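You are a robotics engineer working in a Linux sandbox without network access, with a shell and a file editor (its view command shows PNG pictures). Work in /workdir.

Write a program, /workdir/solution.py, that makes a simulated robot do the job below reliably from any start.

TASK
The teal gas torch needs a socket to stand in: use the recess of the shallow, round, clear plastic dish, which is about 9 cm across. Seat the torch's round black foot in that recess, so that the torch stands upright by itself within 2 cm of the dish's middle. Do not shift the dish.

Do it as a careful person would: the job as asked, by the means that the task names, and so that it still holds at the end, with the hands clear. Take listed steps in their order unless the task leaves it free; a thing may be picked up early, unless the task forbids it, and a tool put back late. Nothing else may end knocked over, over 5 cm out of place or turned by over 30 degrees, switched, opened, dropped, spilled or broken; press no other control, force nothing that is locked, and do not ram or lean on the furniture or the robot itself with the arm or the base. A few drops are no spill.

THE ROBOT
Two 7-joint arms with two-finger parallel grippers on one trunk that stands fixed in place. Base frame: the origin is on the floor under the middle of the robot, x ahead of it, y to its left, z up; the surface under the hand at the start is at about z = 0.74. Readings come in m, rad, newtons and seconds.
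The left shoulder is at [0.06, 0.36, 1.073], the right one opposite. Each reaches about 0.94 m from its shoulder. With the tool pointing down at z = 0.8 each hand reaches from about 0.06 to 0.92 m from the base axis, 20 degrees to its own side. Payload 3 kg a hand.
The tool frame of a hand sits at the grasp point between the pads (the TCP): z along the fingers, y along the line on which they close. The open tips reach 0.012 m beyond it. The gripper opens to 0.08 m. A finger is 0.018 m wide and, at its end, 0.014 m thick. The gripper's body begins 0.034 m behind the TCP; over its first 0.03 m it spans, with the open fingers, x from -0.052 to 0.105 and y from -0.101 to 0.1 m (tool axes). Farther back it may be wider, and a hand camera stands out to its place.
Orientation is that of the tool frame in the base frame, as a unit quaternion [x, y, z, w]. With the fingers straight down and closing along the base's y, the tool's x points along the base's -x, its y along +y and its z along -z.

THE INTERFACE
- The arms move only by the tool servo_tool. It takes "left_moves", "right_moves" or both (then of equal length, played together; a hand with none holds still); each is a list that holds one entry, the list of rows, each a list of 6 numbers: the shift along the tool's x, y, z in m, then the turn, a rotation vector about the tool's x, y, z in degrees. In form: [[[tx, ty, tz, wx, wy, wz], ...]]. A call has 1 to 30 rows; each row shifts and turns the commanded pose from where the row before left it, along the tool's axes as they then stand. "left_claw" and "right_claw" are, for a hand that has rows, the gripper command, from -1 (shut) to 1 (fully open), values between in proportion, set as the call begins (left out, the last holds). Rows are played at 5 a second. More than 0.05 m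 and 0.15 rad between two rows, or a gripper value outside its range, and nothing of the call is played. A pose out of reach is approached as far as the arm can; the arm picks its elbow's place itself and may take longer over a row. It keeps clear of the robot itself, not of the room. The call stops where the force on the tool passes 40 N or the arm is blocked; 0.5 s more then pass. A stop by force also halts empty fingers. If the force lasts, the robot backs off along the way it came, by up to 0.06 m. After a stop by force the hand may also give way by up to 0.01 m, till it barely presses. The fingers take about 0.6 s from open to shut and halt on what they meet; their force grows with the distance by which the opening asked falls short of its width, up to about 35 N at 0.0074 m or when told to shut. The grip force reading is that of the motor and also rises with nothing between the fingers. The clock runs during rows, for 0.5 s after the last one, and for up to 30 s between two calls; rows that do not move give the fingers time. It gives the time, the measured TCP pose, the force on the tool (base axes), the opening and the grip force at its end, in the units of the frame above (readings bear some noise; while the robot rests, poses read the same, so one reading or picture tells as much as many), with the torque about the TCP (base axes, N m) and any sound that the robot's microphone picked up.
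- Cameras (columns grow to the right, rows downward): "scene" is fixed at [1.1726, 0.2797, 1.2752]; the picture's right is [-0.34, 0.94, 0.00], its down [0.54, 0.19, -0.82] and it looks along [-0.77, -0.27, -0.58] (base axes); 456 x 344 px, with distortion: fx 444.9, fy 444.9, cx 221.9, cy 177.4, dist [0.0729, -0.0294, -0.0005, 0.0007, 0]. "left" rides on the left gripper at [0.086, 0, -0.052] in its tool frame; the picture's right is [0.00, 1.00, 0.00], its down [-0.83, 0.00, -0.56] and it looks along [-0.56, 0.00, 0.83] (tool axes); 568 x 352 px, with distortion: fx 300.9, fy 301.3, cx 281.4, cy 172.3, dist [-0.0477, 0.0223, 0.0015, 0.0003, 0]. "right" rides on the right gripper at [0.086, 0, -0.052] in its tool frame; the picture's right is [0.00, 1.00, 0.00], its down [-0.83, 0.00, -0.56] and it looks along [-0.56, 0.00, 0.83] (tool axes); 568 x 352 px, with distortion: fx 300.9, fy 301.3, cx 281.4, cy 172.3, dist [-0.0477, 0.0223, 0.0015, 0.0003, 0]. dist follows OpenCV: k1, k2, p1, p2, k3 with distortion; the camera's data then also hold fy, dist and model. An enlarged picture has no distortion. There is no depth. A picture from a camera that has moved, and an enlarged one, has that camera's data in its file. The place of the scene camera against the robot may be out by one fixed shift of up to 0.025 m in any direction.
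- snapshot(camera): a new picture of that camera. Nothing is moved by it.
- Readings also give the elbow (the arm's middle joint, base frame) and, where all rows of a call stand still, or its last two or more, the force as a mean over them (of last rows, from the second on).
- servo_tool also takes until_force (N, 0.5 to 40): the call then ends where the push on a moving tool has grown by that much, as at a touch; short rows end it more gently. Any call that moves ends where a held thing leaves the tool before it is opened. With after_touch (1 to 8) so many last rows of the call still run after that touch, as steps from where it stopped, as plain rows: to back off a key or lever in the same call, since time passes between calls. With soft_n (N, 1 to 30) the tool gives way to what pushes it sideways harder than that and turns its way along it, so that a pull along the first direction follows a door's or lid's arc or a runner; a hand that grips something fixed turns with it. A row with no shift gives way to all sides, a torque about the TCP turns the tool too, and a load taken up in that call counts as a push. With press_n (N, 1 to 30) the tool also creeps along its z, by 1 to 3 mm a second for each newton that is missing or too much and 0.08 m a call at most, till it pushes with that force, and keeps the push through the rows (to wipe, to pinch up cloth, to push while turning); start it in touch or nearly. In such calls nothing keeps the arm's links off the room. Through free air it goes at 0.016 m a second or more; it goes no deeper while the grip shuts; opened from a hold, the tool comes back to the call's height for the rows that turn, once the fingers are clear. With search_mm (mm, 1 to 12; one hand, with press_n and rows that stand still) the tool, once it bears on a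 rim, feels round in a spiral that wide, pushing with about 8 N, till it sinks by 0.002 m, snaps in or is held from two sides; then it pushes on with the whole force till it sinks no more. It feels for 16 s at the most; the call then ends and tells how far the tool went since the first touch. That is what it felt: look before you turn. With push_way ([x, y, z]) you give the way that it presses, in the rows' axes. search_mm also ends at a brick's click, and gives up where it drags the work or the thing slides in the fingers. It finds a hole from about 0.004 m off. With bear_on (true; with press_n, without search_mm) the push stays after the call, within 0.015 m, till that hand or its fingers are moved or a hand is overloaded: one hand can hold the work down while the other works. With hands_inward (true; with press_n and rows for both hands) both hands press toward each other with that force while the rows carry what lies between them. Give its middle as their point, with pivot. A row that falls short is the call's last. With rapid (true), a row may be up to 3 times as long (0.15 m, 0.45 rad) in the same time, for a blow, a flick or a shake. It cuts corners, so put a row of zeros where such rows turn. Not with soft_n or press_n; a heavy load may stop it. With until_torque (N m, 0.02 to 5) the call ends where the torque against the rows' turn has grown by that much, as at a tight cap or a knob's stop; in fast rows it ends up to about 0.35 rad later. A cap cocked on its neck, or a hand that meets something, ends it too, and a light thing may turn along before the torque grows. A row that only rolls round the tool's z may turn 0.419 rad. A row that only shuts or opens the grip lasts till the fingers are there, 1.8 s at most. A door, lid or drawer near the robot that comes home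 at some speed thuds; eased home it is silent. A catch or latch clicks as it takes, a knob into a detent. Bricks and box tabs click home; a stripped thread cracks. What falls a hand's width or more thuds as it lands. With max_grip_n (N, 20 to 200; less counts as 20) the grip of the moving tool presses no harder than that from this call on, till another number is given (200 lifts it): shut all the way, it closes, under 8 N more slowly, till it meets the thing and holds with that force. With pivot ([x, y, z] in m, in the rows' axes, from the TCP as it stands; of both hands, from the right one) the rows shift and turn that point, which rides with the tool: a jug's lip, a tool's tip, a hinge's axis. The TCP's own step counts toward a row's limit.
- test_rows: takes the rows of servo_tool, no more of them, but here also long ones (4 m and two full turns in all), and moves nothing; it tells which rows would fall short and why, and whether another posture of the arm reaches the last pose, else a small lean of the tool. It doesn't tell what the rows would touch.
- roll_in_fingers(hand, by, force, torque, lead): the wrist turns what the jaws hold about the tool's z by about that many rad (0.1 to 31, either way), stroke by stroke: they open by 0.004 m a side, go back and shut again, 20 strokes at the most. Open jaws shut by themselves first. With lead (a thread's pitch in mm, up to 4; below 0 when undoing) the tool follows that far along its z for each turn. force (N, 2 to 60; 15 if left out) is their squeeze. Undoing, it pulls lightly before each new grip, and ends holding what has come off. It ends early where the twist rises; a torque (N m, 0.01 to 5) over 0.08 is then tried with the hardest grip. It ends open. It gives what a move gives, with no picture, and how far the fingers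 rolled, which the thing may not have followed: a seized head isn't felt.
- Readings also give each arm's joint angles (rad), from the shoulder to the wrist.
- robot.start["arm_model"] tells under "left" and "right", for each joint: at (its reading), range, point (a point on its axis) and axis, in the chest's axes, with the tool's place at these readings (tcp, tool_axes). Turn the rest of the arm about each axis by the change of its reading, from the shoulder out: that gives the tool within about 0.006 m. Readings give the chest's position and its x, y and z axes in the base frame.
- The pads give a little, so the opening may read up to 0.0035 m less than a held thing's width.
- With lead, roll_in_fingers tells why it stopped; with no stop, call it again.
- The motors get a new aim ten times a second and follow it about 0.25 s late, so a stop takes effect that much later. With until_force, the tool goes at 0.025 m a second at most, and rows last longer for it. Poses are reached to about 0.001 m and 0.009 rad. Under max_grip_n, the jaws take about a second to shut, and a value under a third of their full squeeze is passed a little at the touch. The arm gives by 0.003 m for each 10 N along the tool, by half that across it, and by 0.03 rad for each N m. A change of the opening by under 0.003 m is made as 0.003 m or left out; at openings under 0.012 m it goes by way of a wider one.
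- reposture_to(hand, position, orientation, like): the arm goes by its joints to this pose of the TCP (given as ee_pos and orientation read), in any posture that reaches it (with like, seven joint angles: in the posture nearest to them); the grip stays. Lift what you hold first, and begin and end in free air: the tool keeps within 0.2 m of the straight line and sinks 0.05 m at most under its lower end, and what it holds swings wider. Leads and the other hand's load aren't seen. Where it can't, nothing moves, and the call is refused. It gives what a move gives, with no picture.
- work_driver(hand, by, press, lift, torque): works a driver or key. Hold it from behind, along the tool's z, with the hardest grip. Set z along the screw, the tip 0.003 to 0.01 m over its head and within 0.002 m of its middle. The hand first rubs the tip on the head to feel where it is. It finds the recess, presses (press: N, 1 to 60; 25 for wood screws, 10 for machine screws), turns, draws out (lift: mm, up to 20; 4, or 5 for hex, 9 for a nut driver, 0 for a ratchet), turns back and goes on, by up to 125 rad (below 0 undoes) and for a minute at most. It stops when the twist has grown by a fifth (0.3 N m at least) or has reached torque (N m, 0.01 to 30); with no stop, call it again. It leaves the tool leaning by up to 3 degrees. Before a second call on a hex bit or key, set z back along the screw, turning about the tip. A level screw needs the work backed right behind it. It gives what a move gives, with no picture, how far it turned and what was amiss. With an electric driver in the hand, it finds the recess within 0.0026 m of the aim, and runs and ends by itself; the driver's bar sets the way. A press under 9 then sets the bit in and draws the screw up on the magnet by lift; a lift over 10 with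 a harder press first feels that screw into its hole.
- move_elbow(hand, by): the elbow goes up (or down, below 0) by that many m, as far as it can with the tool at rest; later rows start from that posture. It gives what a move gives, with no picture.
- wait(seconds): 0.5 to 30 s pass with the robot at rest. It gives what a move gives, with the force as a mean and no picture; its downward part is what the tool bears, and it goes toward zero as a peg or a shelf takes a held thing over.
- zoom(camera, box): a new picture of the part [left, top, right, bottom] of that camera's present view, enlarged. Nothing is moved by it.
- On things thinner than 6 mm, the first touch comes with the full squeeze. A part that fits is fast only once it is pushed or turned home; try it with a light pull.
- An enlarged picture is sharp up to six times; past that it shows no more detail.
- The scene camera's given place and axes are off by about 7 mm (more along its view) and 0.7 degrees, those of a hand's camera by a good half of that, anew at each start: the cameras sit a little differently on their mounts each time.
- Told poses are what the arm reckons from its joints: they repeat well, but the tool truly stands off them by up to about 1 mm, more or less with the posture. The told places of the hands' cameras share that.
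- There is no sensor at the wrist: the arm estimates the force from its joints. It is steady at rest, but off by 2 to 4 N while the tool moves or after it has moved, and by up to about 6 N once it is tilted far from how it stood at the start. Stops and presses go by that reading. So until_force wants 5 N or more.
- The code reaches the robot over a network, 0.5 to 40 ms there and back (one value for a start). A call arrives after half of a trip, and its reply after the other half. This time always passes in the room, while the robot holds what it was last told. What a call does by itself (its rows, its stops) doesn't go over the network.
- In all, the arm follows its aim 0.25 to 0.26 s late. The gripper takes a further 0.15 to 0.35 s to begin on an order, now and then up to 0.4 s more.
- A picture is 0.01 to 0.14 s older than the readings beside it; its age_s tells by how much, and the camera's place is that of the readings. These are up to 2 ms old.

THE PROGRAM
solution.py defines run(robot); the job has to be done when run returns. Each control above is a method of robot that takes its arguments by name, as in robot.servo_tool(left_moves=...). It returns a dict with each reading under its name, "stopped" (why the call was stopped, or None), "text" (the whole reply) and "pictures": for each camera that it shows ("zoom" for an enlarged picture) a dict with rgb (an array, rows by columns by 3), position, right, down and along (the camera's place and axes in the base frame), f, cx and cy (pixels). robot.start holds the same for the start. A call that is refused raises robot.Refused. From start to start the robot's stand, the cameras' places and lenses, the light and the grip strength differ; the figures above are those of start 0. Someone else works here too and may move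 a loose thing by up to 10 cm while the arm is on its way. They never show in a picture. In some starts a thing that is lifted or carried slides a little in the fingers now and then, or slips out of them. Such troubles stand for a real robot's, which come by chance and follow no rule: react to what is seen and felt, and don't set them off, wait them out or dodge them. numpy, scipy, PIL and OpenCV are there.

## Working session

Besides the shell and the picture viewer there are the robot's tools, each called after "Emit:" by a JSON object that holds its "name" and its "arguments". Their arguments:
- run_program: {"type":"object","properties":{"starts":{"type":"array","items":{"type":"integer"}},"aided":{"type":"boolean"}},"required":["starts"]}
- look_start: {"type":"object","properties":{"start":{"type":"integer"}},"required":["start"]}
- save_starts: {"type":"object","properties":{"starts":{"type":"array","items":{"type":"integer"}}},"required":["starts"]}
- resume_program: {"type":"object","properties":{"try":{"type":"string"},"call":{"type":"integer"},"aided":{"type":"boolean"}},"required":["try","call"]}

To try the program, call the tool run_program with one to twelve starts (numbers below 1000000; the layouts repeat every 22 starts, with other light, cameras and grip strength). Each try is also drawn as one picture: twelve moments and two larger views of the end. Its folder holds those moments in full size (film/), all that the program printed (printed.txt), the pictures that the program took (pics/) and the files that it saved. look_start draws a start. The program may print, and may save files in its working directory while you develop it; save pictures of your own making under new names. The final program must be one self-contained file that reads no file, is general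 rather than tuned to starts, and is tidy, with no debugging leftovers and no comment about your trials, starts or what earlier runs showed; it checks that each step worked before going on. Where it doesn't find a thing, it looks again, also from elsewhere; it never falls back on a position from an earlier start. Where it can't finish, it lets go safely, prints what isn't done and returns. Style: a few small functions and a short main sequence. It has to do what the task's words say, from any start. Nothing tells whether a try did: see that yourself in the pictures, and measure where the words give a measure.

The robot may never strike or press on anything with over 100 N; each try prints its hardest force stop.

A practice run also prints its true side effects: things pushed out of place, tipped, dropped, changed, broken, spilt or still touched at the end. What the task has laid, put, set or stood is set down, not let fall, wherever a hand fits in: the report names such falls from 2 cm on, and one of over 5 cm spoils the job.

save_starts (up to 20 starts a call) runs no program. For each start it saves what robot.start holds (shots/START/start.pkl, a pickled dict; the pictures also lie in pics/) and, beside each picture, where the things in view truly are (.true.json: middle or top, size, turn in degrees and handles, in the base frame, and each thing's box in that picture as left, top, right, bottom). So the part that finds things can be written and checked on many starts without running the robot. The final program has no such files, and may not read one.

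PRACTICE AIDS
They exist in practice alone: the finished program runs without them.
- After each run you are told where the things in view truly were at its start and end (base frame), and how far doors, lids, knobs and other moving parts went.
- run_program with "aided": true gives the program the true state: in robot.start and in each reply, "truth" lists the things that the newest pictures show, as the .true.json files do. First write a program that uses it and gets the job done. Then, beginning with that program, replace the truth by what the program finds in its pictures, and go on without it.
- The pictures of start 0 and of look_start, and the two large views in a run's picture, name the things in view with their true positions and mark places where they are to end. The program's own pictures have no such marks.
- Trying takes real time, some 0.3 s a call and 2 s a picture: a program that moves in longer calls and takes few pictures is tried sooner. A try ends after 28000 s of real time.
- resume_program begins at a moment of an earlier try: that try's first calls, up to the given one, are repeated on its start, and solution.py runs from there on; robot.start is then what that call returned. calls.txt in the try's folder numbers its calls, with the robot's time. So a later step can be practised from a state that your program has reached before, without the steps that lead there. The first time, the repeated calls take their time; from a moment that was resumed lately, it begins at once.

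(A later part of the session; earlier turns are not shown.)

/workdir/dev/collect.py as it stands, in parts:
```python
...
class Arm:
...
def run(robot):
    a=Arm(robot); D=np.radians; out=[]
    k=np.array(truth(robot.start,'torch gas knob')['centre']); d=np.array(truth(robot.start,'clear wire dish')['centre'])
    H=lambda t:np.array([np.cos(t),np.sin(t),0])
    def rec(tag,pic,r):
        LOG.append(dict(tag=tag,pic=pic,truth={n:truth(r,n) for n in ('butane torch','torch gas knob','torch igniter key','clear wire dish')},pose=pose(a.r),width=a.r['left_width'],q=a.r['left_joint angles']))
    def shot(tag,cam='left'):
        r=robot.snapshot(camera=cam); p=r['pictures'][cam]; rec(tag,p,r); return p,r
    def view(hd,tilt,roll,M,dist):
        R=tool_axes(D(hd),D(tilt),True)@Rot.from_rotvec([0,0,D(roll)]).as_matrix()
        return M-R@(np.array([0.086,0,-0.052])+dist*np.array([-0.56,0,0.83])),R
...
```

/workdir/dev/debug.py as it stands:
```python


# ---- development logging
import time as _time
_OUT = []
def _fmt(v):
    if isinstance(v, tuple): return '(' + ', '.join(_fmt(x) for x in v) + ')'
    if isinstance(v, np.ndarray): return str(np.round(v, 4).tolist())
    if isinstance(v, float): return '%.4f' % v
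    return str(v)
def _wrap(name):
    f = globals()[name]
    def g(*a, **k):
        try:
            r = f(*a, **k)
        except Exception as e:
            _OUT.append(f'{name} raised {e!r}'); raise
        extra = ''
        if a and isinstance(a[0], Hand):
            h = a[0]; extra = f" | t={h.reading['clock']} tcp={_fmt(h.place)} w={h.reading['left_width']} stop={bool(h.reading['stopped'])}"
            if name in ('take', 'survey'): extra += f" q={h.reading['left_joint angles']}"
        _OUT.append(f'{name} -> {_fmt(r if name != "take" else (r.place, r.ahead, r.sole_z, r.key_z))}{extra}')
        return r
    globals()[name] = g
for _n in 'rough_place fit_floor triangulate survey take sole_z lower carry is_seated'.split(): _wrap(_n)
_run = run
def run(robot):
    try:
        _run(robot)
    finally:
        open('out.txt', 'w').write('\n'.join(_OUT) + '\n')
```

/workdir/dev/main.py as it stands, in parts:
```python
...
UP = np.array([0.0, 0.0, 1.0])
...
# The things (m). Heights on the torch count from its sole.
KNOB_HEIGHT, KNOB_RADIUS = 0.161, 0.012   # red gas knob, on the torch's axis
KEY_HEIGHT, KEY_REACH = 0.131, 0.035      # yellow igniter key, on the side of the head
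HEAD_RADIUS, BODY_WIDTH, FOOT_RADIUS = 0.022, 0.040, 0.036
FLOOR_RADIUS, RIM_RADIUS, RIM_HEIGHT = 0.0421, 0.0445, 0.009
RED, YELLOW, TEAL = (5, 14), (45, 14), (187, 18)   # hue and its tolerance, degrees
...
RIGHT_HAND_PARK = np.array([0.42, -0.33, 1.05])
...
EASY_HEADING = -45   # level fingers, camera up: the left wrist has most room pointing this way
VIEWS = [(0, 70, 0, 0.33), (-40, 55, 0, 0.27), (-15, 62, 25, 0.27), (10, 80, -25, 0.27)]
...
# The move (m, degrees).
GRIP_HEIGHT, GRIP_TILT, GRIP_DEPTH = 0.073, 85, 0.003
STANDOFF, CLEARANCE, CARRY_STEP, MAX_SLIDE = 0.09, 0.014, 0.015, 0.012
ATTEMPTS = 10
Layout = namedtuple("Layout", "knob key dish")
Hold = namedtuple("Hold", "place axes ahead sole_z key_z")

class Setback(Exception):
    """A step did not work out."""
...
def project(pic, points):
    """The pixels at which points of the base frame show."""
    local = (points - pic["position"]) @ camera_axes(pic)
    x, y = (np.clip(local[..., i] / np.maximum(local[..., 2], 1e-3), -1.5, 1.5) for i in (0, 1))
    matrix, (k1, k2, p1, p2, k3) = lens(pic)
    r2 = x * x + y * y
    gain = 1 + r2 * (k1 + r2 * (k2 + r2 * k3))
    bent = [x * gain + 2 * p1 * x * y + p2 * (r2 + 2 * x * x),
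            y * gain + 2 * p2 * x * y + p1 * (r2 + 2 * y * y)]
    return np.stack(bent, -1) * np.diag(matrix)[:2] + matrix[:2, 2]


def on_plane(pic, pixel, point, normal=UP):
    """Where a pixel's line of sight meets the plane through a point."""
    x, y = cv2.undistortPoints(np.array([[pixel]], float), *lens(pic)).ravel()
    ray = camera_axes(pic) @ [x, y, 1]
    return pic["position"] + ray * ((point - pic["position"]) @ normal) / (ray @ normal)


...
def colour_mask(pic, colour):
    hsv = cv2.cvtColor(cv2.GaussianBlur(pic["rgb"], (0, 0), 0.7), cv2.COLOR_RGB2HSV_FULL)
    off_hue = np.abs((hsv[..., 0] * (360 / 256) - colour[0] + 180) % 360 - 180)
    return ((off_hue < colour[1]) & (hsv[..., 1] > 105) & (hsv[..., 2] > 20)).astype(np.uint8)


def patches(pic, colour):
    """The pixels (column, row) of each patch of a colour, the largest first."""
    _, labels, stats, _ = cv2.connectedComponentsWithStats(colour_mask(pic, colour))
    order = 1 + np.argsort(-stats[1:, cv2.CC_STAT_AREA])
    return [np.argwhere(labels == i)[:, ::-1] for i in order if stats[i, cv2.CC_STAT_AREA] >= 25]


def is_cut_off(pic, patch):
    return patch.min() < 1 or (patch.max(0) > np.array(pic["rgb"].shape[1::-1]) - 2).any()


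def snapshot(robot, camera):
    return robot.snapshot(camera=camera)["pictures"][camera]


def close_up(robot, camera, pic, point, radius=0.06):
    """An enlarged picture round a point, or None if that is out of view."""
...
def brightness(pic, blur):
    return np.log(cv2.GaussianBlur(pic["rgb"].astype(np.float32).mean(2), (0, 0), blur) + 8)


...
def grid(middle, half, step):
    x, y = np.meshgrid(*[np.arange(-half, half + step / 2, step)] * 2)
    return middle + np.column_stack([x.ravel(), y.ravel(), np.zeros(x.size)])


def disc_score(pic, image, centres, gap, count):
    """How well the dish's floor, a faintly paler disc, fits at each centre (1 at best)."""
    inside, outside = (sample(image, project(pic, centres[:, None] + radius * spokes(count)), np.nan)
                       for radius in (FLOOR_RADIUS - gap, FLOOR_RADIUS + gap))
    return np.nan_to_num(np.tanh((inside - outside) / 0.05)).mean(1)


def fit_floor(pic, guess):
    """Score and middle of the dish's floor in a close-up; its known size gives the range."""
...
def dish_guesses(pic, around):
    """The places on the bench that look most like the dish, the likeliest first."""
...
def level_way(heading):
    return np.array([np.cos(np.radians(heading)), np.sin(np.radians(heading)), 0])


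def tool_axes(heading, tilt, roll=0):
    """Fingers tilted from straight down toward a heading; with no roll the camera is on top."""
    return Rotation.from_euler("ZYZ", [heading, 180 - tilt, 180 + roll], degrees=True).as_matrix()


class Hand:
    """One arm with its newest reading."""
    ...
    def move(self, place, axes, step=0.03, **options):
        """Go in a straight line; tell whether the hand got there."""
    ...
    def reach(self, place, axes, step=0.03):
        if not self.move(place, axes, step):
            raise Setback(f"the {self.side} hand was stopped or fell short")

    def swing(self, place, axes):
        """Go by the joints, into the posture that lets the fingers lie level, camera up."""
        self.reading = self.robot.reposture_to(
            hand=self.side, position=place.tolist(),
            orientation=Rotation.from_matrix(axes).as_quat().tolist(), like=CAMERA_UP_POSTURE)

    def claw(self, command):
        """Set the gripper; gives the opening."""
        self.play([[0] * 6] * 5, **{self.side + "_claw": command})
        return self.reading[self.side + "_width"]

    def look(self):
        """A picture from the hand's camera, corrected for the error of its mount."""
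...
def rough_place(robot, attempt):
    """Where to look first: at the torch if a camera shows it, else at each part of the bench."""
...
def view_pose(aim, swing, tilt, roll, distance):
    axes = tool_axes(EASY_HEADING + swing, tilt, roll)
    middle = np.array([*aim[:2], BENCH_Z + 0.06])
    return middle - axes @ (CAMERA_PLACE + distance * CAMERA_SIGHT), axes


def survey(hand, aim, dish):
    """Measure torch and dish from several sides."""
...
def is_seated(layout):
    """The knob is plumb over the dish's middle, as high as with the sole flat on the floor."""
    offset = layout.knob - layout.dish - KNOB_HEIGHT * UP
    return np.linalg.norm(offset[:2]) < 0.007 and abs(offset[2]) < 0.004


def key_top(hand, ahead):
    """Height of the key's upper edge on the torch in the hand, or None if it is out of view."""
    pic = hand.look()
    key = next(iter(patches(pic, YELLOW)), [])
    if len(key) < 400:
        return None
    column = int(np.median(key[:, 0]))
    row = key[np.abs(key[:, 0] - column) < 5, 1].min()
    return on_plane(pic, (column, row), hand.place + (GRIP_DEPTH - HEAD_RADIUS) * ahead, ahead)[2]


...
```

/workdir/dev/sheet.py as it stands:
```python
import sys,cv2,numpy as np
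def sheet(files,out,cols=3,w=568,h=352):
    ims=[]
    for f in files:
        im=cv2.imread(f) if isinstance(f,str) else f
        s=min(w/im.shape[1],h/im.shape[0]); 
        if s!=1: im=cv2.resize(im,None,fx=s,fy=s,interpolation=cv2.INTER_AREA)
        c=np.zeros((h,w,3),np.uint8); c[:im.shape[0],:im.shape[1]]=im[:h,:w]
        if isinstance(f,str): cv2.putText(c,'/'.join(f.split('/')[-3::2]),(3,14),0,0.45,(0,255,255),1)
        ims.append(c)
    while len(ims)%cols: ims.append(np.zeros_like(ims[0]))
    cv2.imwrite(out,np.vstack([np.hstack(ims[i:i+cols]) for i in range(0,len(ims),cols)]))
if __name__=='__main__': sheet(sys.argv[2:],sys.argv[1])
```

```bash
cd /workdir; cat runs/011_start7/out.txt; grep -E "fit_floor|triang|lower" runs/011_start0/out.txt runs/011_start5/out.txt | cut -d: -f2- | cut -c1-230
```

```text
rough_place -> [0.7812, -0.0857, 0.901]
fit_floor -> (0.8747911, [0.8735, 0.0325, 0.7441])
fit_floor -> (0.9958093, [0.8714, 0.031, 0.7401])
fit_floor -> (0.92322123, [0.8769, 0.0325, 0.7408])
fit_floor -> (0.8499317, [0.8746, 0.0307, 0.7437])
triangulate -> (([0.7847, -0.0759, 0.8988], [0.7665, -0.0572, 0.8698], [0.8703, 0.0352, 0.7499]), [0.006, -0.0009, -0.008, -0.0071, -0.0022, -0.0009])
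survey -> ([0.7847, -0.0759, 0.8988], [0.7665, -0.0572, 0.8698], [0.8703, 0.0352, 0.7499]) | t=14.4 tcp=[0.7154, 0.0977, 0.8874] w=0.08 stop=False q=[-0.686, 1.129, 1.086, 1.888, 2.724, 0.524, -0.248]
is_seated -> False
take -> ([0.7826, -0.0738, 0.8108], [0.7071, -0.7071, 0.0], 0.7378, 0.8781) | t=24.4 tcp=[0.784, -0.0745, 0.8113] w=0.0392 stop=False q=[-0.042, 1.398, 0.873, 1.143, 2.33, 0.449, -0.225]
sole_z -> 0.7388 | t=24.4 tcp=[0.784, -0.0745, 0.8113] w=0.0392 stop=False
sole_z -> 0.7717 | t=25.6 tcp=[0.7831, -0.0746, 0.8442] w=0.0392 stop=False
sole_z -> 0.7719 | t=26.5 tcp=[0.7925, -0.0636, 0.8462] w=0.0392 stop=False
sole_z -> 0.7743 | t=27.4 tcp=[0.8014, -0.0521, 0.8476] w=0.0392 stop=False
sole_z -> 0.7725 | t=28.4 tcp=[0.8092, -0.0411, 0.8454] w=0.0392 stop=False
sole_z -> 0.7733 | t=29.3 tcp=[0.8173, -0.0294, 0.8459] w=0.0392 stop=False
sole_z -> 0.7709 | t=30.2 tcp=[0.8265, -0.0189, 0.8456] w=0.0392 stop=False
sole_z -> 0.7725 | t=31.1 tcp=[0.8342, -0.0075, 0.8473] w=0.0392 stop=False
sole_z -> 0.7756 | t=32.1 tcp=[0.8431, 0.0042, 0.8481] w=0.0392 stop=False
sole_z -> 0.7710 | t=33.0 tcp=[0.8514, 0.0145, 0.8453] w=0.0392 stop=False
sole_z -> 0.7725 | t=33.9 tcp=[0.8602, 0.026, 0.8468] w=0.0392 stop=False
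carry -> None | t=34.8 tcp=[0.8674, 0.0371, 0.8469] w=0.0392 stop=False
sole_z -> 0.7719 | t=34.8 tcp=[0.8674, 0.0371, 0.8469] w=0.0392 stop=False
sole_z -> 0.7514 | t=37.5 tcp=[0.869, 0.0378, 0.8265] w=0.0392 stop=True
lower -> True | t=37.5 tcp=[0.869, 0.0378, 0.8265] w=0.0392 stop=True
fit_floor -> (0.6348254, [0.8766, 0.0322, 0.7415])
fit_floor -> (0.50325805, [0.8724, 0.0332, 0.7433])
fit_floor -> (0.753319, [0.8769, 0.032, 0.7422])
fit_floor -> (0.61041147, [0.8755, 0.0308, 0.7427])
triangulate -> (([0.8693, 0.0378, 0.9114], [0.8504, 0.0549, 0.8823], [0.8707, 0.035, 0.7492]), [0.005, 0.0006, -0.0068, -0.0014, -0.0016, -0.0039])
survey -> ([0.8693, 0.0378, 0.9114], [0.8504, 0.0549, 0.8823], [0.8707, 0.035, 0.7492]) | t=51.3 tcp=[0.7618, 0.1453, 0.8872] w=0.08 stop=False q=[-0.686, 1.154, 1.068, 1.738, 2.536, 0.407, -0.068]
is_seated -> True
fit_floor -> (0.82336634, [0.7974, 0.1027, 0.747])
fit_floor -> (0.9922657, [0.7973, 0.1037, 0.7484])
fit_floor -> (0.8429973, [0.7994, 0.1031, 0.7448])
fit_floor -> (0.82172287, [0.7978, 0.103, 0.7493])
triangulate -> (([0.7114, -0.0067, 0.899], [0.6932, 0.0123, 0.8699], [0.7989, 0.1039, 0.7492]), [0.0008, 0.0014, -0.0006, -0.0012, -0.0019, 0.0147])
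lower -> True | t=34.7 tcp=[0.7975, 0.1057, 0.8232] w=0.0392 stop=True
fit_floor -> (0.56831574, [0.7973, 0.1029, 0.749])
fit_floor -> (0.4938236, [0.7976, 0.1038, 0.7501])
fit_floor -> (0.5687834, [0.798, 0.1046, 0.7466])
fit_floor -> (0.5935708, [0.7977, 0.1036, 0.7489])
triangulate -> (([0.8004, 0.1023, 0.9116], [0.7819, 0.1208, 0.8823], [0.7984, 0.1044, 0.7488]), [0.0018, 0.0001, 0.0008, -0.0003, -0.0057, 0.0065])
fit_floor -> (0.9034297, [0.8336, 0.0742, 0.754])
fit_floor -> (0.9877382, [0.8374, 0.0713, 0.7543])
fit_floor -> (0.8914801, [0.8354, 0.07, 0.7537])
fit_floor -> (0.8305182, [0.8332, 0.0744, 0.7521])
triangulate -> (([0.7474, -0.042, 0.8991], [0.7294, -0.0232, 0.8699], [0.8345, 0.0687, 0.7502]), [-0.0028, 0.0019, 0.0032, -0.0096, 0.0013, 0.0051])
lower -> True | t=34.0 tcp=[0.8334, 0.0706, 0.8235] w=0.0393 stop=True
fit_floor -> (0.55899423, [0.8334, 0.0741, 0.7536])
fit_floor -> (0.44719645, [0.8368, 0.073, 0.7549])
fit_floor -> (0.5788377, [0.835, 0.0724, 0.7527])
fit_floor -> (0.5607652, [0.8333, 0.0749, 0.7514])
triangulate -> (([0.8344, 0.0683, 0.9115], [0.8162, 0.0866, 0.882], [0.8345, 0.0705, 0.7493]), [-0.0034, 0.0017, 0.0032, -0.0028, 0.0032, 0.0007])
```

View /workdir/runs/011_start7/film.png

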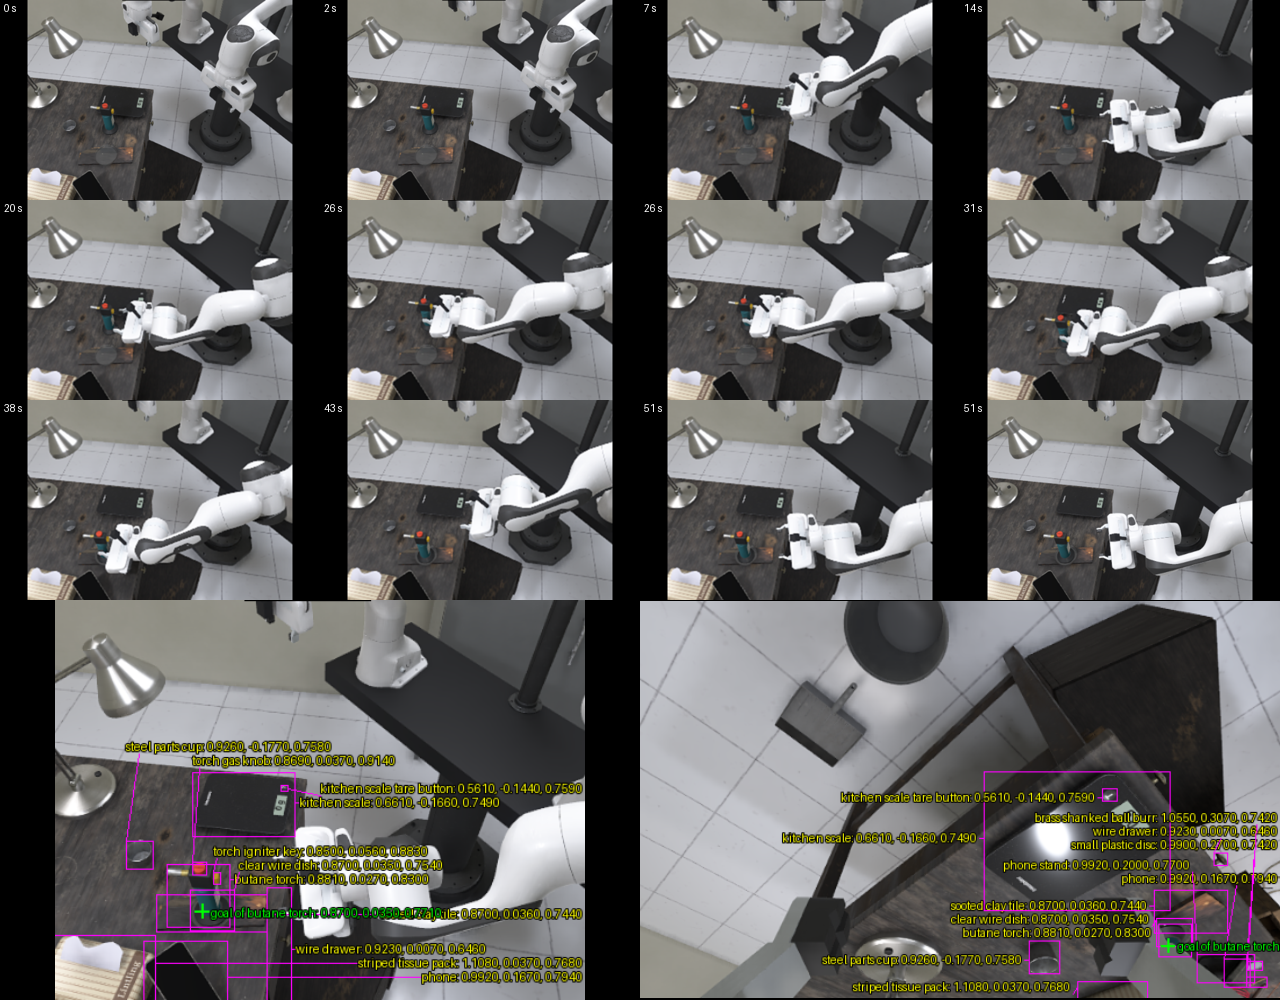

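```bash
cd /workdir/dev; ls ../runs/011_start7/pics | head -70 | tr '\n' ' '; cat > p8.py <<'E'
import pickle,glob,json
from main import *
np.set_printoptions(precision=1,suppress=True,linewidth=200)
def load(f):
    p=json.load(open(f[:-4]+'.json')); p={k:(np.array(v) if isinstance(v,list) else v) for k,v in p.items()}; p['rgb']=cv2.imread(f)[...,::-1].copy(); return p
if __name__=='__main__':
  for f in sorted(glob.glob('../runs/011_start7/pics/*left.png'))[9:24]:
    pic=load(f); key=patches(pic,YELLOW)[0]; c=int(np.median(key[:,0])); print(f[-12:],c,key[np.abs(key[:,0]-c)<5,1].min(),key.mean(0),len(key))
  h=level_way(-45)
  ME={'start0':[1.6,-1.5,.5,.2,0,.2],'start20':[1.7,3,2.3,0,-.2,-.1],'start5':[-1.4,1.1,2.7,-.2,.1,-.2],'start7':[6.4,-.4,-8.2,-.5,-.3,-.1],'start9':[-1.8,0,-1,-.4,-.4,-.2]}
  for n,x in ME.items():
    x=np.array(x)*([.001]*3+[np.pi/180]*3)
    for q in pickle.load(open(f'../runs/010_{n}/log.pkl','rb')):
        if q['tag']=='slid':
            p,R=q['pose']; pic=dict(q['pic']); Q=Rotation.from_rotvec(R@x[3:6]).as_matrix()
            pic['position']=pic['position']+R@x[:3]
            for a in('right','down','along'): pic[a]=Q@pic[a]
            k=patches(pic,RED)[0]
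            if not is_cut_off(pic,k): print(n,len(k),(on_plane(pic,k.mean(0),p+0.003*h,h)-q['truth']['torch gas knob']['centre'])*1000)
E
python p8.py
```

```text
000_left.json 000_left.png 000_right.json 000_right.png 000_scene.json 000_scene.png 002_left.json 002_left.png 003_scene.json 003_scene.png 007_left.json 007_left.png 008_zoom.json 008_zoom.png 010_left.json 010_left.png 011_zoom.json 011_zoom.png 013_left.json 013_left.png 014_zoom.json 014_zoom.png 017_left.json 017_left.png 018_zoom.json 018_zoom.png 021_left.json 021_left.png 024_left.json 024_left.png 026_left.json 026_left.png 029_left.json 029_left.png 030_left.json 030_left.png 033_left.json 033_left.png 035_left.json 035_left.png 037_left.json 037_left.png 039_left.json 039_left.png 041_left.json 041_left.png 043_left.json 043_left.png 046_left.json 046_left.png 048_left.json 048_left.png 050_left.json 050_left.png 052_left.json 052_left.png 054_left.json 054_left.png 057_left.json 057_left.png 062_left.json 062_left.png 063_zoom.json 063_zoom.png 065_left.json 065_left.png 066_zoom.json 066_zoom.png 068_left.json 068_left.png 029_left.png 283 190 [283.4 252.3] 11271
030_left.png 283 185 [283.4 251.8] 11377
033_left.png 283 183 [283.4 251.7] 11408
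035_left.png 283 191 [283.4 252.5] 11238
037_left.png 284 188 [283.6 252.6] 11227
039_left.png 283 186 [283.6 251.9] 11383
041_left.png 283 185 [283.6 251.9] 11370
043_left.png 284 193 [283.7 252.9] 11167
046_left.png 284 195 [283.7 253. ] 11144
048_left.png 283 188 [283.6 252.4] 11277
050_left.png 293 192 [293.  253.7] 10507
052_left.png 293 192 [292.9 254.2] 10411
054_left.png 293 194 [293.  254.2] 10398
057_left.png 293 195 [292.9 254. ] 10429
062_left.png 196 136 [195.7 146.6] 473
start20 9886 [ 1.1  0.4 -0.4]
start5 12123 [ 2.2 -0.5 -2.6]
start5 12271 [ 1.8 -0.7 -2.1]
start5 10951 [-0.3  1.6 -0.6]
start7 8791 [-0.2 -1.  -3.7]
start7 8072 [-1.2  0.5 -2.1]
start9 10964 [ 3.3  0.1 -0.7]
start9 9518 [1.6 1.5 0.5]
```

```bash
cd /workdir/dev; cat > s2.py <<'E'
from p8 import *
from sheet import sheet
ims=[]
for f in ['../runs/011_start7/pics/030_left.png','../runs/011_start7/pics/046_left.png',sorted(glob.glob('../runs/011_start5/pics/*left.png'))[12],sorted(glob.glob('../runs/011_start0/pics/*left.png'))[12]]:
    pic=load(f); im=pic['rgb'][...,::-1].copy(); m=colour_mask(pic,YELLOW)
    cv2.drawContours(im,cv2.findContours(m,cv2.RETR_LIST,cv2.CHAIN_APPROX_NONE)[0],-1,(255,0,255),1); ims.append(cv2.resize(im[130:352,170:400],None,fx=2,fy=2))
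sheet(ims,'s.png',cols=4,w=400,h=386)
E
python s2.py
```

```text
(no output)
```

View /workdir/dev/s.png

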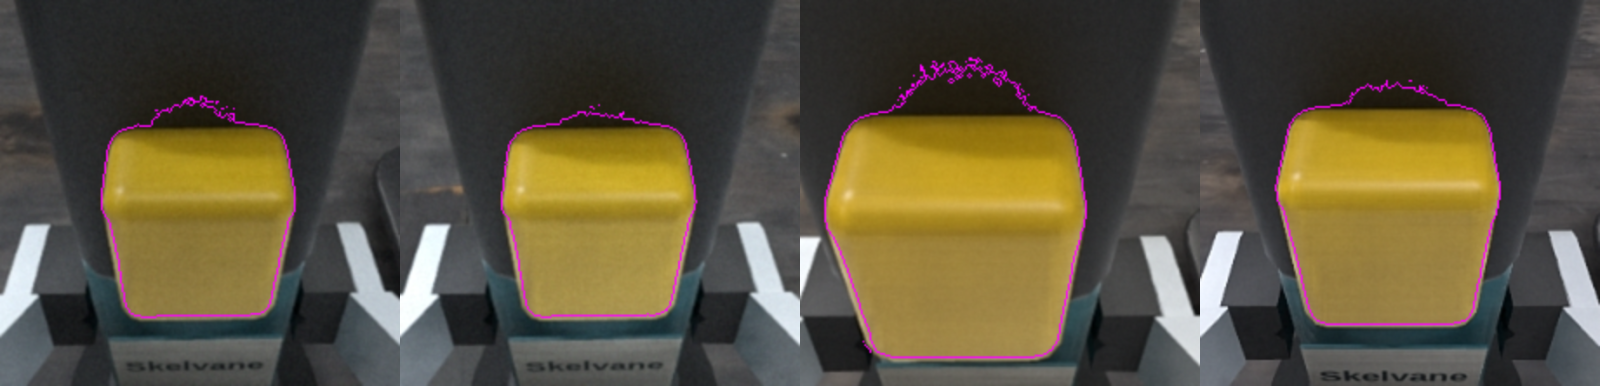

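```bash
cd /workdir/dev; python - <<'E'
s=open('main.py').read()
a=s.index('def key_top('); 
s=s[:a]+'''def is_clear(point, dish):
    """The torch's foot, standing under this point, does not touch the dish."""
    return np.linalg.norm((point - dish)[:2]) > FOOT_RADIUS + RIM_RADIUS + 0.005


def mark_dish(robot, dish):
    """Where the fixed camera sees the dish; it can watch it while the torch fills the hand's view."""
    return find_dish(robot, "scene", snapshot(robot, "scene"), dish)


def dish_has_left(robot, mark):
    if mark is None:
        return False
    zoomed = close_up(robot, "scene", snapshot(robot, "scene"), mark)
    return disc_score(zoomed, brightness(zoomed, 1.2), mark[None], 0.0012, 120)[0] < 0.2


def key_top(hand, pic, ahead):
    """Height of the key's upper edge on the torch in the hand."""
    key = next(iter(patches(pic, YELLOW)), [])
    if len(key) < 1500:
        raise Setback("the torch is not in the hand")
    level = pic["rgb"][key[:, 1], key[:, 0], 0]
    key = key[level > np.median(level) / 2]   # leaves out the key's dim glow on the head
    column = np.median(key[:, 0])
    row = key[np.abs(key[:, 0] - column) < 5, 1].min()
    return on_plane(pic, (column, row), hand.place + (GRIP_DEPTH - HEAD_RADIUS) * ahead, ahead)[2]


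def sole_z(hand, hold):
    """Height of the held torch's sole: by the key, or by the knob once that has sunk into view."""
    pic = hand.look()
    knob = next(iter(patches(pic, RED)), [])
    if len(knob) < 1500 or is_cut_off(pic, knob):
        return key_top(hand, pic, hold.ahead) - hold.key_over_sole
    axis = hand.place + GRIP_DEPTH * hold.ahead
    return on_plane(pic, knob.mean(0), axis, hold.ahead)[2] - KNOB_HEIGHT


def take(hand, layout):
    """Close the fingers on the torch's body from the key's side, watching that it stays put."""
    facing = np.degrees(np.arctan2(*(layout.knob - layout.key)[1::-1]))
    heading = np.clip(EASY_HEADING, facing - 20, facing + 20)
    axes, ahead = tool_axes(heading, GRIP_TILT), level_way(heading)
    sole = layout.knob - KNOB_HEIGHT * UP
    place = sole + GRIP_HEIGHT * UP - GRIP_DEPTH * ahead
    hand.reach(place - STANDOFF * ahead + 0.05 * UP, axes)
    for gap in (STANDOFF, STANDOFF / 2, STANDOFF / 5):
        hand.reach(place - gap * ahead, axes, step=0.015)
        pic = hand.look()
        seen = [on_plane(pic, patch.mean(0), layout.key, ahead) for patch in patches(pic, YELLOW)]
        if not any(np.linalg.norm(key - layout.key) < 0.007 for key in seen):
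            raise Setback("the torch is no longer where it was seen")
    hand.reach(place, axes, step=0.01)
    if abs(hand.claw(-1) - BODY_WIDTH) > 0.005:
        raise Setback("the fingers did not close on the torch's body")
    return Hold(axes, ahead, key_top(hand, hand.look(), ahead) - sole[2])


def carry(hand, hold, goal, height):
    """Lift the sole to a height and bring it over the goal, making up for small slides."""
    start, end = hand.place[:2], (goal - GRIP_DEPTH * hold.ahead)[:2]
    first_grip = None
    for x, y in np.linspace(start, end, int(np.linalg.norm(end - start) / CARRY_STEP) + 2):
        grip = hand.place[2] - sole_z(hand, hold)
        first_grip = first_grip or grip
        if grip > first_grip + MAX_SLIDE:
            raise Setback("the torch slipped in the fingers")
        hand.reach(np.array([x, y, height + grip]), hold.axes, step=0.012)


def lower(hand, hold, level, goal=None):
    """Lower the torch by feel; tell whether its sole came to rest at that level."""
    x, y, _ = hand.place if goal is None else goal - GRIP_DEPTH * hold.ahead
    for _ in range(2):
        hand.move(np.array([x, y, level + GRIP_HEIGHT - 0.006]), hold.axes, 0.003, until_force=7)
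        if abs(sole_z(hand, hold) - level) < 0.0045:
            return True
    return False


def put_back(hand, hold, home, dish):
    """Stand the torch on the bench again: on the spot if that is free, else where it stood."""
    if is_clear(hand.place, dish) and lower(hand, hold, home[2]):
        return
    try:
        carry(hand, hold, home, dish[2] + CARRY_HEIGHT)
    finally:
        lower(hand, hold, home[2])


def move_torch(hand, layout, home):
    """Bring the torch into the dish; after a setback, stand it on the bench and let go."""
    mark = mark_dish(hand.robot, layout.dish)
    hold = take(hand, layout)
    try:
        if not is_clear(layout.knob, layout.dish):
            raise Setback("the torch stood on the dish's rim")
        carry(hand, hold, layout.dish, layout.dish[2] + CARRY_HEIGHT)
        if dish_has_left(hand.robot, mark):
            raise Setback("the dish is no longer where it was seen")
        if not lower(hand, hold, layout.dish[2], layout.dish):
            raise Setback("the foot did not come to rest on the dish's floor")
    except Setback:
        put_back(hand, hold, home, layout.dish)
        raise


def let_go(hand):
    """Open the fingers and draw them back level, clear of the torch."""
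    hand.claw(1)
    ahead = hand.axes[:, 2] * [1, 1, 0]
    hand.move(hand.place - STANDOFF * ahead, hand.axes, step=0.015)


def run(robot):
    hand = Hand(robot, "left")
    Hand(robot, "right").move(RIGHT_HAND_PARK, tool_axes(0, 0, 180))
    aim = dish = home = None
    for attempt in range(ATTEMPTS + 1):
        try:
            if aim is None:
                aim = rough_place(robot, attempt)
                place, axes = view_pose(aim, *VIEWS[0])
                hand.swing(place + 0.08 * UP, axes)
            around, aim = aim, None
            layout = survey(hand, around, dish)
            aim, dish = (layout.knob + layout.dish) / 2, layout.dish
            if is_seated(layout):
                print("Done: the torch stands in the dish.")
                return
            if home is None or is_clear(layout.knob, dish):
                home = layout.knob - KNOB_HEIGHT * UP
            if attempt < ATTEMPTS:
                try:
                    move_torch(hand, layout, home)
                finally:
                    let_go(hand)
        except (Setback, robot.Refused) as trouble:
            print(f"Attempt {attempt + 1}: {trouble}.")
    print("Not done: the torch was not seen to stand in the dish.")
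'''
s=s.replace('KNOB_RADIUS = 0.161,','KNOB_RADIUS = 0.162,').replace('KEY_REACH = 0.131,','KEY_REACH = 0.133,').replace('GRIP_DEPTH = 0.073,','GRIP_DEPTH = 0.074,')
s=s.replace('FLOOR_RADIUS, RIM_RADIUS, RIM_HEIGHT = 0.0421, 0.0445, 0.009','FLOOR_RADIUS, RIM_RADIUS = 0.0421, 0.0445')
s=s.replace('STANDOFF, CLEARANCE, CARRY_STEP, MAX_SLIDE = 0.09, 0.014, 0.015, 0.012','STANDOFF, CARRY_HEIGHT, CARRY_STEP, MAX_SLIDE = 0.09, 0.022, 0.015, 0.012')
s=s.replace('"place axes ahead sole_z key_z"','"axes ahead key_over_sole"')
open('main.py','w').write(s)
d=open('debug.py').read()
d=d.replace('(r.place, r.ahead, r.sole_z, r.key_z)','(r.ahead, r.key_over_sole)').replace('carry is_seated','carry is_seated mark_dish dish_has_left put_back')
open('debug.py','w').write(d)
E
cat > extra1.py <<'E'

_MARK=[None]
_md=mark_dish
def mark_dish(robot,dish):
    _MARK[0]=_md(robot,dish); return _MARK[0]
_sz=sole_z
def sole_z(hand,hold):
    r=_sz(hand,hold); m=_MARK[0]
    if m is not None:
        z=close_up(hand.robot,'scene',snapshot(hand.robot,'scene'),m,0.06); im=brightness(z,1.2)
        C=grid(m,0.018,0.003); far=np.linalg.norm(C-m,axis=1)>0.007; S=disc_score(z,im,C[far],0.0012,120)
        _OUT.append('SCENE %.2f off: max %.2f p90 %.2f'%(disc_score(z,im,m[None],0.0012,120)[0],S.max(),np.percentile(S,90)))
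    return r
_fd=find_dish; _N=[0]
def find_dish(robot,camera,pic,around,last_seen=None):
    r=_fd(robot,camera,pic,around,last_seen); _N[0]+=1
    if r is not None and _N[0] in (1,2,5,6):
        out=[]
        for g in [*dish_guesses(pic,around), r+[0.02,-0.02,0], r+[-0.04,0.04,0], r+[0.06,-0.06,0]]:
            if np.linalg.norm((g-r)[:2])>0.02:
                z=close_up(robot,camera,pic,g)
                if z is not None: out.append(round(float(fit_floor(z,g)[0]),2))
        _OUT.append(f'FALSE {camera} {out}')
    return r
E
cat main.py debug.py extra1.py > ../solution.py
```

```text
(no output)
```

Emit:
{"name": "run_program", "arguments": {"starts": [9,12,20,1,2,3]}}

```text
start 9: the program ran to its end; ended at 53 s after 119 calls; force stops 0; side effects: none; picture: runs/012_start9/film.png
truly, at the start (base frame, m): butane torch middle [0.723, -0.016, 0.818], turned -135.0 degrees; clear wire dish middle [0.799, 0.106, 0.754], turned -135.0 degrees; torch gas knob middle [0.713, -0.006, 0.901], turned to 0.0 degrees (shut 0.0, open 120.0); torch igniter key middle [0.694, 0.013, 0.871], slid to -0.0 (shut 0.0, open 0.005); kitchen scale middle [0.59, -0.095, 0.749], turned -135.0 degrees; kitchen scale tare button middle [0.491, -0.073, 0.759], slid to -0.0 (shut 0.0, open 0.002); desk lamp middle [0.814, -0.304, 0.968], turned -135.0 degrees; steel parts cup middle [0.856, -0.106, 0.758], turned -135.0 degrees; desk lamp switch middle [0.832, -0.388, 0.762], slid to -0.0 (shut 0.0, open 0.002)
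truly, at the end (base frame, m): butane torch middle [0.81, 0.096, 0.83], turned -135.0 degrees; clear wire dish middle [0.799, 0.106, 0.754], turned -135.0 degrees; torch igniter key middle [0.78, 0.126, 0.883], slid to -0.0 (shut 0.0, open 0.005); torch gas knob middle [0.799, 0.107, 0.914], turned to 0.0 degrees (shut 0.0, open 120.0); sooted clay tile middle [0.799, 0.106, 0.744], turned -45.0 degrees; phone middle [0.921, 0.237, 0.794], turned -177.0 degrees; phone stand middle [0.921, 0.27, 0.77], turned -177.0 degrees; wire drawer middle [0.853, 0.077, 0.646], slid to 0.0 (shut 0.0, open 0.32); balled tissue middle [1.011, 0.262, 0.749]; kitchen scale middle [0.59, -0.095, 0.749], turned -135.0 degrees; kitchen scale tare button middle [0.491, -0.073, 0.759], slid to -0.0 (shut 0.0, open 0.002); striped tissue pack middle [1.037, 0.108, 0.768]; steel parts cup middle [0.856, -0.106, 0.758], turned -135.0 degrees; red wire coil middle [1.039, 0.317, 0.759], turned -135.0 degrees; end drawer middle [0.679, -0.097, 0.646], slid to 0.0 (shut 0.0, open 0.32); brass sheet middle [1.06, 0.31, 0.74], turned -135.0 degrees
truly, parts that move: torch gas knob turns from 0 (shut) to 120 (open) degrees: 0 at the start, 0 to 0 on the way, 0 at the end; torch igniter key slides from 0 (shut) to 5 (open) mm: -0 at the start, -0 to -0 on the way, -0 at the end; kitchen scale tare button slides from 0 (shut) to 2 (open) mm: -0 at the start, -0 to -0 on the way, -0 at the end; desk lamp switch slides from 0 (shut) to 2 (open) mm: -0 at the start, -0 to -0 on the way, -0 at the end; end drawer slides from 0 (shut) to 320 (open) mm: 0 at the start, 0 to 0 on the way, 0 at the end; wire drawer slides from 0 (shut) to 320 (open) mm: 0 at the start, 0 to 0 on the way, 0 at the end
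Done: the torch stands in the dish.

start 12: the program ran to its end; ended at 53 s after 115 calls; force stops 0; side effects: none; picture: runs/012_start12/film.png
truly, at the start (base frame, m): butane torch middle [0.794, -0.087, 0.818], turned -135.0 degrees; clear wire dish middle [0.87, 0.035, 0.754], turned -135.0 degrees; kitchen scale tare button middle [0.561, -0.144, 0.759], slid to -0.0 (shut 0.0, open 0.002); kitchen scale middle [0.661, -0.166, 0.749], turned -135.0 degrees; torch gas knob middle [0.783, -0.076, 0.901], turned to 0.0 degrees (shut 0.0, open 120.0); torch igniter key middle [0.765, -0.057, 0.871], slid to -0.0 (shut 0.0, open 0.005); desk lamp middle [0.884, -0.375, 0.968], turned -135.0 degrees; end drawer middle [0.75, -0.168, 0.646], slid to 0.0 (shut 0.0, open 0.32)
truly, at the end (base frame, m): butane torch middle [0.878, 0.026, 0.83], turned -139.0 degrees; clear wire dish middle [0.87, 0.035, 0.754], turned -135.0 degrees; torch igniter key middle [0.851, 0.058, 0.883], slid to -0.0 (shut 0.0, open 0.005); torch gas knob middle [0.869, 0.037, 0.914], turned to 0.0 degrees (shut 0.0, open 120.0); sooted clay tile middle [0.87, 0.035, 0.744], turned -45.0 degrees; phone middle [0.992, 0.166, 0.794], turned -177.0 degrees; phone stand middle [0.992, 0.2, 0.77], turned -177.0 degrees; small plastic disc middle [0.99, 0.269, 0.742], turned -135.0 degrees; wire drawer middle [0.923, 0.006, 0.646], slid to 0.0 (shut 0.0, open 0.32); balled tissue middle [1.081, 0.191, 0.749]; kitchen scale middle [0.661, -0.166, 0.749], turned -135.0 degrees; brass shanked ball burr middle [1.055, 0.307, 0.742], turned -135.0 degrees; kitchen scale tare button middle [0.561, -0.144, 0.759], slid to -0.0 (shut 0.0, open 0.002); striped tissue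 pack middle [1.108, 0.037, 0.768]; brass sheet middle [1.099, 0.253, 0.74], turned -135.0 degrees; steel parts cup middle [0.926, -0.177, 0.758], turned -135.0 degrees
truly, parts that move: kitchen scale tare button slides from 0 (shut) to 2 (open) mm: -0 at the start, -0 to -0 on the way, -0 at the end; torch gas knob turns from 0 (shut) to 120 (open) degrees: 0 at the start, 0 to 0 on the way, 0 at the end; torch igniter key slides from 0 (shut) to 5 (open) mm: -0 at the start, -0 to -0 on the way, -0 at the end; end drawer slides from 0 (shut) to 320 (open) mm: 0 at the start, 0 to 0 on the way, 0 at the end; wire drawer slides from 0 (shut) to 320 (open) mm: 0 at the start, 0 to 0 on the way, 0 at the end; desk lamp switch slides from 0 (shut) to 2 (open) mm: -0 at the start, -0 to -0 on the way, -0 at the end; upper side drawer slides from 0 (shut) to 320 (open) mm: 45 at the start, 45 to 45 on the way, 45 at the end
Done: the torch stands in the dish.

start 20: the program ran to its end; ended at 53 s after 116 calls; force stops 0; side effects: none; picture: runs/012_start20/film.png
truly, at the start (base frame, m): butane torch middle [0.759, -0.051, 0.818], turned -135.0 degrees; clear wire dish middle [0.834, 0.071, 0.754], turned -135.0 degrees; kitchen scale tare button middle [0.526, -0.109, 0.759], slid to -0.0 (shut 0.0, open 0.002); kitchen scale middle [0.626, -0.131, 0.749], turned -135.0 degrees; torch gas knob middle [0.748, -0.041, 0.901], turned to 0.0 degrees (shut 0.0, open 120.0); torch igniter key middle [0.729, -0.022, 0.871], slid to -0.0 (shut 0.0, open 0.005); desk lamp middle [0.849, -0.34, 0.968], turned -135.0 degrees; end drawer middle [0.714, -0.132, 0.646], slid to 0.0 (shut 0.0, open 0.32); steel parts cup middle [0.891, -0.141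, 0.758], turned -135.0 degrees; sooted clay tile middle [0.834, 0.071, 0.744], turned -45.0 degrees
truly, at the end (base frame, m): butane torch middle [0.843, 0.06, 0.83], turned -140.0 degrees; clear wire dish middle [0.835, 0.071, 0.754], turned -135.0 degrees; torch igniter key middle [0.816, 0.092, 0.883], slid to -0.0 (shut 0.0, open 0.005); torch gas knob middle [0.833, 0.072, 0.914], turned to 0.0 degrees (shut 0.0, open 120.0); sooted clay tile middle [0.834, 0.071, 0.744], turned -45.0 degrees; phone middle [0.956, 0.202, 0.794], turned -177.0 degrees; phone stand middle [0.956, 0.235, 0.77], turned -177.0 degrees; small plastic disc middle [0.955, 0.305, 0.742], turned -135.0 degrees; wire drawer middle [0.888, 0.042, 0.646], slid to 0.0 (shut 0.0, open 0.32); balled tissue middle [1.046, 0.227, 0.749]; kitchen scale middle [0.626, -0.131, 0.749], turned -135.0 degrees; brass shanked ball burr middle [1.02, 0.343, 0.742], turned -135.0 degrees; kitchen scale tare button middle [0.526, -0.109, 0.759], slid to -0.0 (shut 0.0, open 0.002); striped tissue pack middle [1.072, 0.072, 0.768]; brass sheet middle [1.064, 0.289, 0.74], turned -135.0 degrees; steel parts cup middle [0.891, -0.141, 0.758], turned -135.0 degrees
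truly, parts that move: kitchen scale tare button slides from 0 (shut) to 2 (open) mm: -0 at the start, -0 to -0 on the way, -0 at the end; torch gas knob turns from 0 (shut) to 120 (open) degrees: 0 at the start, 0 to 0 on the way, 0 at the end; torch igniter key slides from 0 (shut) to 5 (open) mm: -0 at the start, -0 to -0 on the way, -0 at the end; end drawer slides from 0 (shut) to 320 (open) mm: 0 at the start, 0 to 0 on the way, 0 at the end; wire drawer slides from 0 (shut) to 320 (open) mm: 0 at the start, 0 to 0 on the way, 0 at the end; desk lamp switch slides from 0 (shut) to 2 (open) mm: -0 at the start, -0 to -0 on the way, -0 at the end
Done: the torch stands in the dish.

start 1: the program ran to its end; ended at 51 s after 88 calls; force stops 0; side effects: none; picture: runs/012_start1/film.png
truly, at the start (base frame, m): butane torch middle [0.794, -0.087, 0.818], turned -135.0 degrees; clear wire dish middle [0.87, 0.036, 0.754], turned -135.0 degrees; kitchen scale tare button middle [0.561, -0.144, 0.759], slid to -0.0 (shut 0.0, open 0.002); kitchen scale middle [0.661, -0.166, 0.749], turned -135.0 degrees; torch gas knob middle [0.783, -0.076, 0.901], turned to 0.0 degrees (shut 0.0, open 120.0); torch igniter key middle [0.765, -0.057, 0.871], slid to -0.0 (shut 0.0, open 0.005); desk lamp middle [0.884, -0.375, 0.968], turned -135.0 degrees; sooted clay tile middle [0.87, 0.036, 0.744], turned -45.0 degrees; end drawer middle [0.75, -0.168, 0.646], slid to 0.0 (shut 0.0, open 0.32); phone middle [0.992, 0.167, 0.794], turned -177.0 degrees; steel parts cup middle [0.926, -0.177, 0.758], turned -135.0 degrees; phone stand middle [0.992, 0.2, 0.77], turned -177.0 degrees
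truly, at the end (base frame, m): butane torch middle [0.88, 0.024, 0.83], turned -135.0 degrees; clear wire dish middle [0.87, 0.036, 0.754], turned -135.0 degrees; torch igniter key middle [0.851, 0.054, 0.883], slid to -0.0 (shut 0.0, open 0.005); torch gas knob middle [0.869, 0.035, 0.914], turned to 0.0 degrees (shut 0.0, open 120.0); sooted clay tile middle [0.87, 0.036, 0.744], turned -45.0 degrees; phone middle [0.992, 0.167, 0.794], turned -177.0 degrees; phone stand middle [0.992, 0.2, 0.77], turned -177.0 degrees; small plastic disc middle [0.99, 0.27, 0.742], turned -135.0 degrees; wire drawer middle [0.923, 0.007, 0.646], slid to 0.0 (shut 0.0, open 0.32); balled tissue middle [1.081, 0.192, 0.749]; kitchen scale middle [0.661, -0.166, 0.749], turned -135.0 degrees; brass shanked ball burr middle [1.055, 0.307, 0.742], turned -135.0 degrees; kitchen scale tare button middle [0.561, -0.144, 0.759], slid to -0.0 (shut 0.0, open 0.002); striped tissue pack middle [1.108, 0.037, 0.768]; steel parts cup middle [0.926, -0.177, 0.758], turned -135.0 degrees; end drawer middle [0.75, -0.168, 0.646], slid to 0.0 (shut 0.0, open 0.32)
truly, parts that move: kitchen scale tare button slides from 0 (shut) to 2 (open) mm: -0 at the start, -0 to -0 on the way, -0 at the end; torch gas knob turns from 0 (shut) to 120 (open) degrees: 0 at the start, 0 to 0 on the way, 0 at the end; torch igniter key slides from 0 (shut) to 5 (open) mm: -0 at the start, -0 to -0 on the way, -0 at the end; end drawer slides from 0 (shut) to 320 (open) mm: 0 at the start, 0 to 0 on the way, 0 at the end; wire drawer slides from 0 (shut) to 320 (open) mm: 0 at the start, 0 to 0 on the way, 0 at the end; desk lamp switch slides from 0 (shut) to 2 (open) mm: -0 at the start, -0 to -0 on the way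, -0 at the end
Done: the torch stands in the dish.

start 2: the program ran to its end; ended at 52 s after 88 calls; force stops 0; side effects: none; picture: runs/012_start2/film.png
truly, at the start (base frame, m): butane torch middle [0.759, -0.052, 0.818], turned -135.0 degrees; clear wire dish middle [0.834, 0.071, 0.754], turned -135.0 degrees; kitchen scale tare button middle [0.526, -0.109, 0.759], slid to -0.0 (shut 0.0, open 0.002); kitchen scale middle [0.626, -0.131, 0.749], turned -135.0 degrees; torch gas knob middle [0.748, -0.041, 0.901], turned to 0.0 degrees (shut 0.0, open 120.0); torch igniter key middle [0.729, -0.022, 0.871], slid to -0.0 (shut 0.0, open 0.005); sooted clay tile middle [0.834, 0.071, 0.744], turned -45.0 degrees; phone middle [0.956, 0.202, 0.794], turned -177.0 degrees; desk lamp middle [0.849, -0.34, 0.968], turned -135.0 degrees; end drawer middle [0.714, -0.132, 0.646], slid to 0.0 (shut 0.0, open 0.32); phone stand middle [0.956, 0.235, 0.77], turned -177.0 degrees
truly, at the end (base frame, m): butane torch middle [0.846, 0.06, 0.83], turned -135.0 degrees; clear wire dish middle [0.834, 0.071, 0.754], turned -135.0 degrees; torch igniter key middle [0.816, 0.089, 0.883], slid to -0.0 (shut 0.0, open 0.005); torch gas knob middle [0.835, 0.07, 0.914], turned to 0.0 degrees (shut 0.0, open 120.0); sooted clay tile middle [0.834, 0.071, 0.744], turned -45.0 degrees; phone middle [0.956, 0.202, 0.794], turned -177.0 degrees; phone stand middle [0.956, 0.235, 0.77], turned -177.0 degrees; wire drawer middle [0.888, 0.042, 0.646], slid to 0.0 (shut 0.0, open 0.32); balled tissue middle [1.046, 0.227, 0.749]; kitchen scale middle [0.626, -0.131, 0.749], turned -135.0 degrees; kitchen scale tare button middle [0.526, -0.109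, 0.759], slid to -0.0 (shut 0.0, open 0.002); striped tissue pack middle [1.072, 0.072, 0.768]; steel parts cup middle [0.891, -0.141, 0.758], turned -135.0 degrees; red wire coil middle [1.074, 0.282, 0.759], turned -135.0 degrees; end drawer middle [0.714, -0.132, 0.646], slid to 0.0 (shut 0.0, open 0.32); brass sheet middle [1.095, 0.274, 0.74], turned -135.0 degrees
truly, parts that move: kitchen scale tare button slides from 0 (shut) to 2 (open) mm: -0 at the start, -0 to -0 on the way, -0 at the end; torch gas knob turns from 0 (shut) to 120 (open) degrees: 0 at the start, 0 to 0 on the way, 0 at the end; torch igniter key slides from 0 (shut) to 5 (open) mm: -0 at the start, -0 to -0 on the way, -0 at the end; end drawer slides from 0 (shut) to 320 (open) mm: 0 at the start, 0 to 0 on the way, 0 at the end; wire drawer slides from 0 (shut) to 320 (open) mm: 0 at the start, 0 to 0 on the way, 0 at the end; desk lamp switch slides from 0 (shut) to 2 (open) mm: -0 at the start, -0 to -0 on the way, -0 at the end
Done: the torch stands in the dish.

start 3: the program ran to its end; ended at 52 s after 117 calls; force stops 0; side effects: none; picture: runs/012_start3/film.png
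truly, at the start (base frame, m): butane torch middle [0.723, -0.016, 0.818], turned -135.0 degrees; clear wire dish middle [0.799, 0.106, 0.754], turned -135.0 degrees; torch gas knob middle [0.713, -0.006, 0.901], turned to 0.0 degrees (shut 0.0, open 120.0); torch igniter key middle [0.694, 0.013, 0.871], slid to -0.0 (shut 0.0, open 0.005); kitchen scale middle [0.59, -0.095, 0.749], turned -135.0 degrees; kitchen scale tare button middle [0.491, -0.073, 0.759], slid to -0.0 (shut 0.0, open 0.002); end drawer middle [0.679, -0.097, 0.646], slid to 0.0 (shut 0.0, open 0.32); desk lamp middle [0.814, -0.304, 0.968], turned -135.0 degrees; steel parts cup middle [0.856, -0.106, 0.758], turned -135.0 degrees; sooted clay tile middle [0.799, 0.106, 0.744], turned -45.0 degrees; desk lamp switch middle [0.832, -0.388, 0.762], slid to -0.0 (shut 0.0, open 0.002)
truly, at the end (base frame, m): butane torch middle [0.81, 0.096, 0.83], turned -135.0 degrees; clear wire dish middle [0.799, 0.106, 0.754], turned -135.0 degrees; torch igniter key middle [0.78, 0.126, 0.883], slid to -0.0 (shut 0.0, open 0.005); torch gas knob middle [0.799, 0.107, 0.914], turned to 0.0 degrees (shut 0.0, open 120.0); sooted clay tile middle [0.799, 0.106, 0.744], turned -45.0 degrees; phone middle [0.921, 0.237, 0.794], turned -177.0 degrees; phone stand middle [0.921, 0.27, 0.77], turned -177.0 degrees; wire drawer middle [0.853, 0.077, 0.646], slid to 0.0 (shut 0.0, open 0.32); balled tissue middle [1.011, 0.262, 0.749]; kitchen scale middle [0.59, -0.095, 0.749], turned -135.0 degrees; kitchen scale tare button middle [0.491, -0.073, 0.759], slid to -0.0 (shut 0.0, open 0.002); brass sheet middle [1.028, 0.324, 0.74], turned -135.0 degrees; striped tissue pack middle [1.037, 0.108, 0.768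]; steel parts cup middle [0.856, -0.106, 0.758], turned -135.0 degrees; red wire coil middle [1.039, 0.317, 0.759], turned -135.0 degrees; end drawer middle [0.679, -0.097, 0.646], slid to 0.0 (shut 0.0, open 0.32)
truly, parts that move: torch gas knob turns from 0 (shut) to 120 (open) degrees: 0 at the start, 0 to 0 on the way, 0 at the end; torch igniter key slides from 0 (shut) to 5 (open) mm: -0 at the start, -0 to -0 on the way, -0 at the end; kitchen scale tare button slides from 0 (shut) to 2 (open) mm: -0 at the start, -0 to -0 on the way, -0 at the end; end drawer slides from 0 (shut) to 320 (open) mm: 0 at the start, 0 to 0 on the way, 0 at the end; desk lamp switch slides from 0 (shut) to 2 (open) mm: -0 at the start, -0 to -0 on the way, -0 at the end; wire drawer slides from 0 (shut) to 320 (open) mm: 0 at the start, 0 to 0 on the way, 0 at the end
Done: the torch stands in the dish.
```

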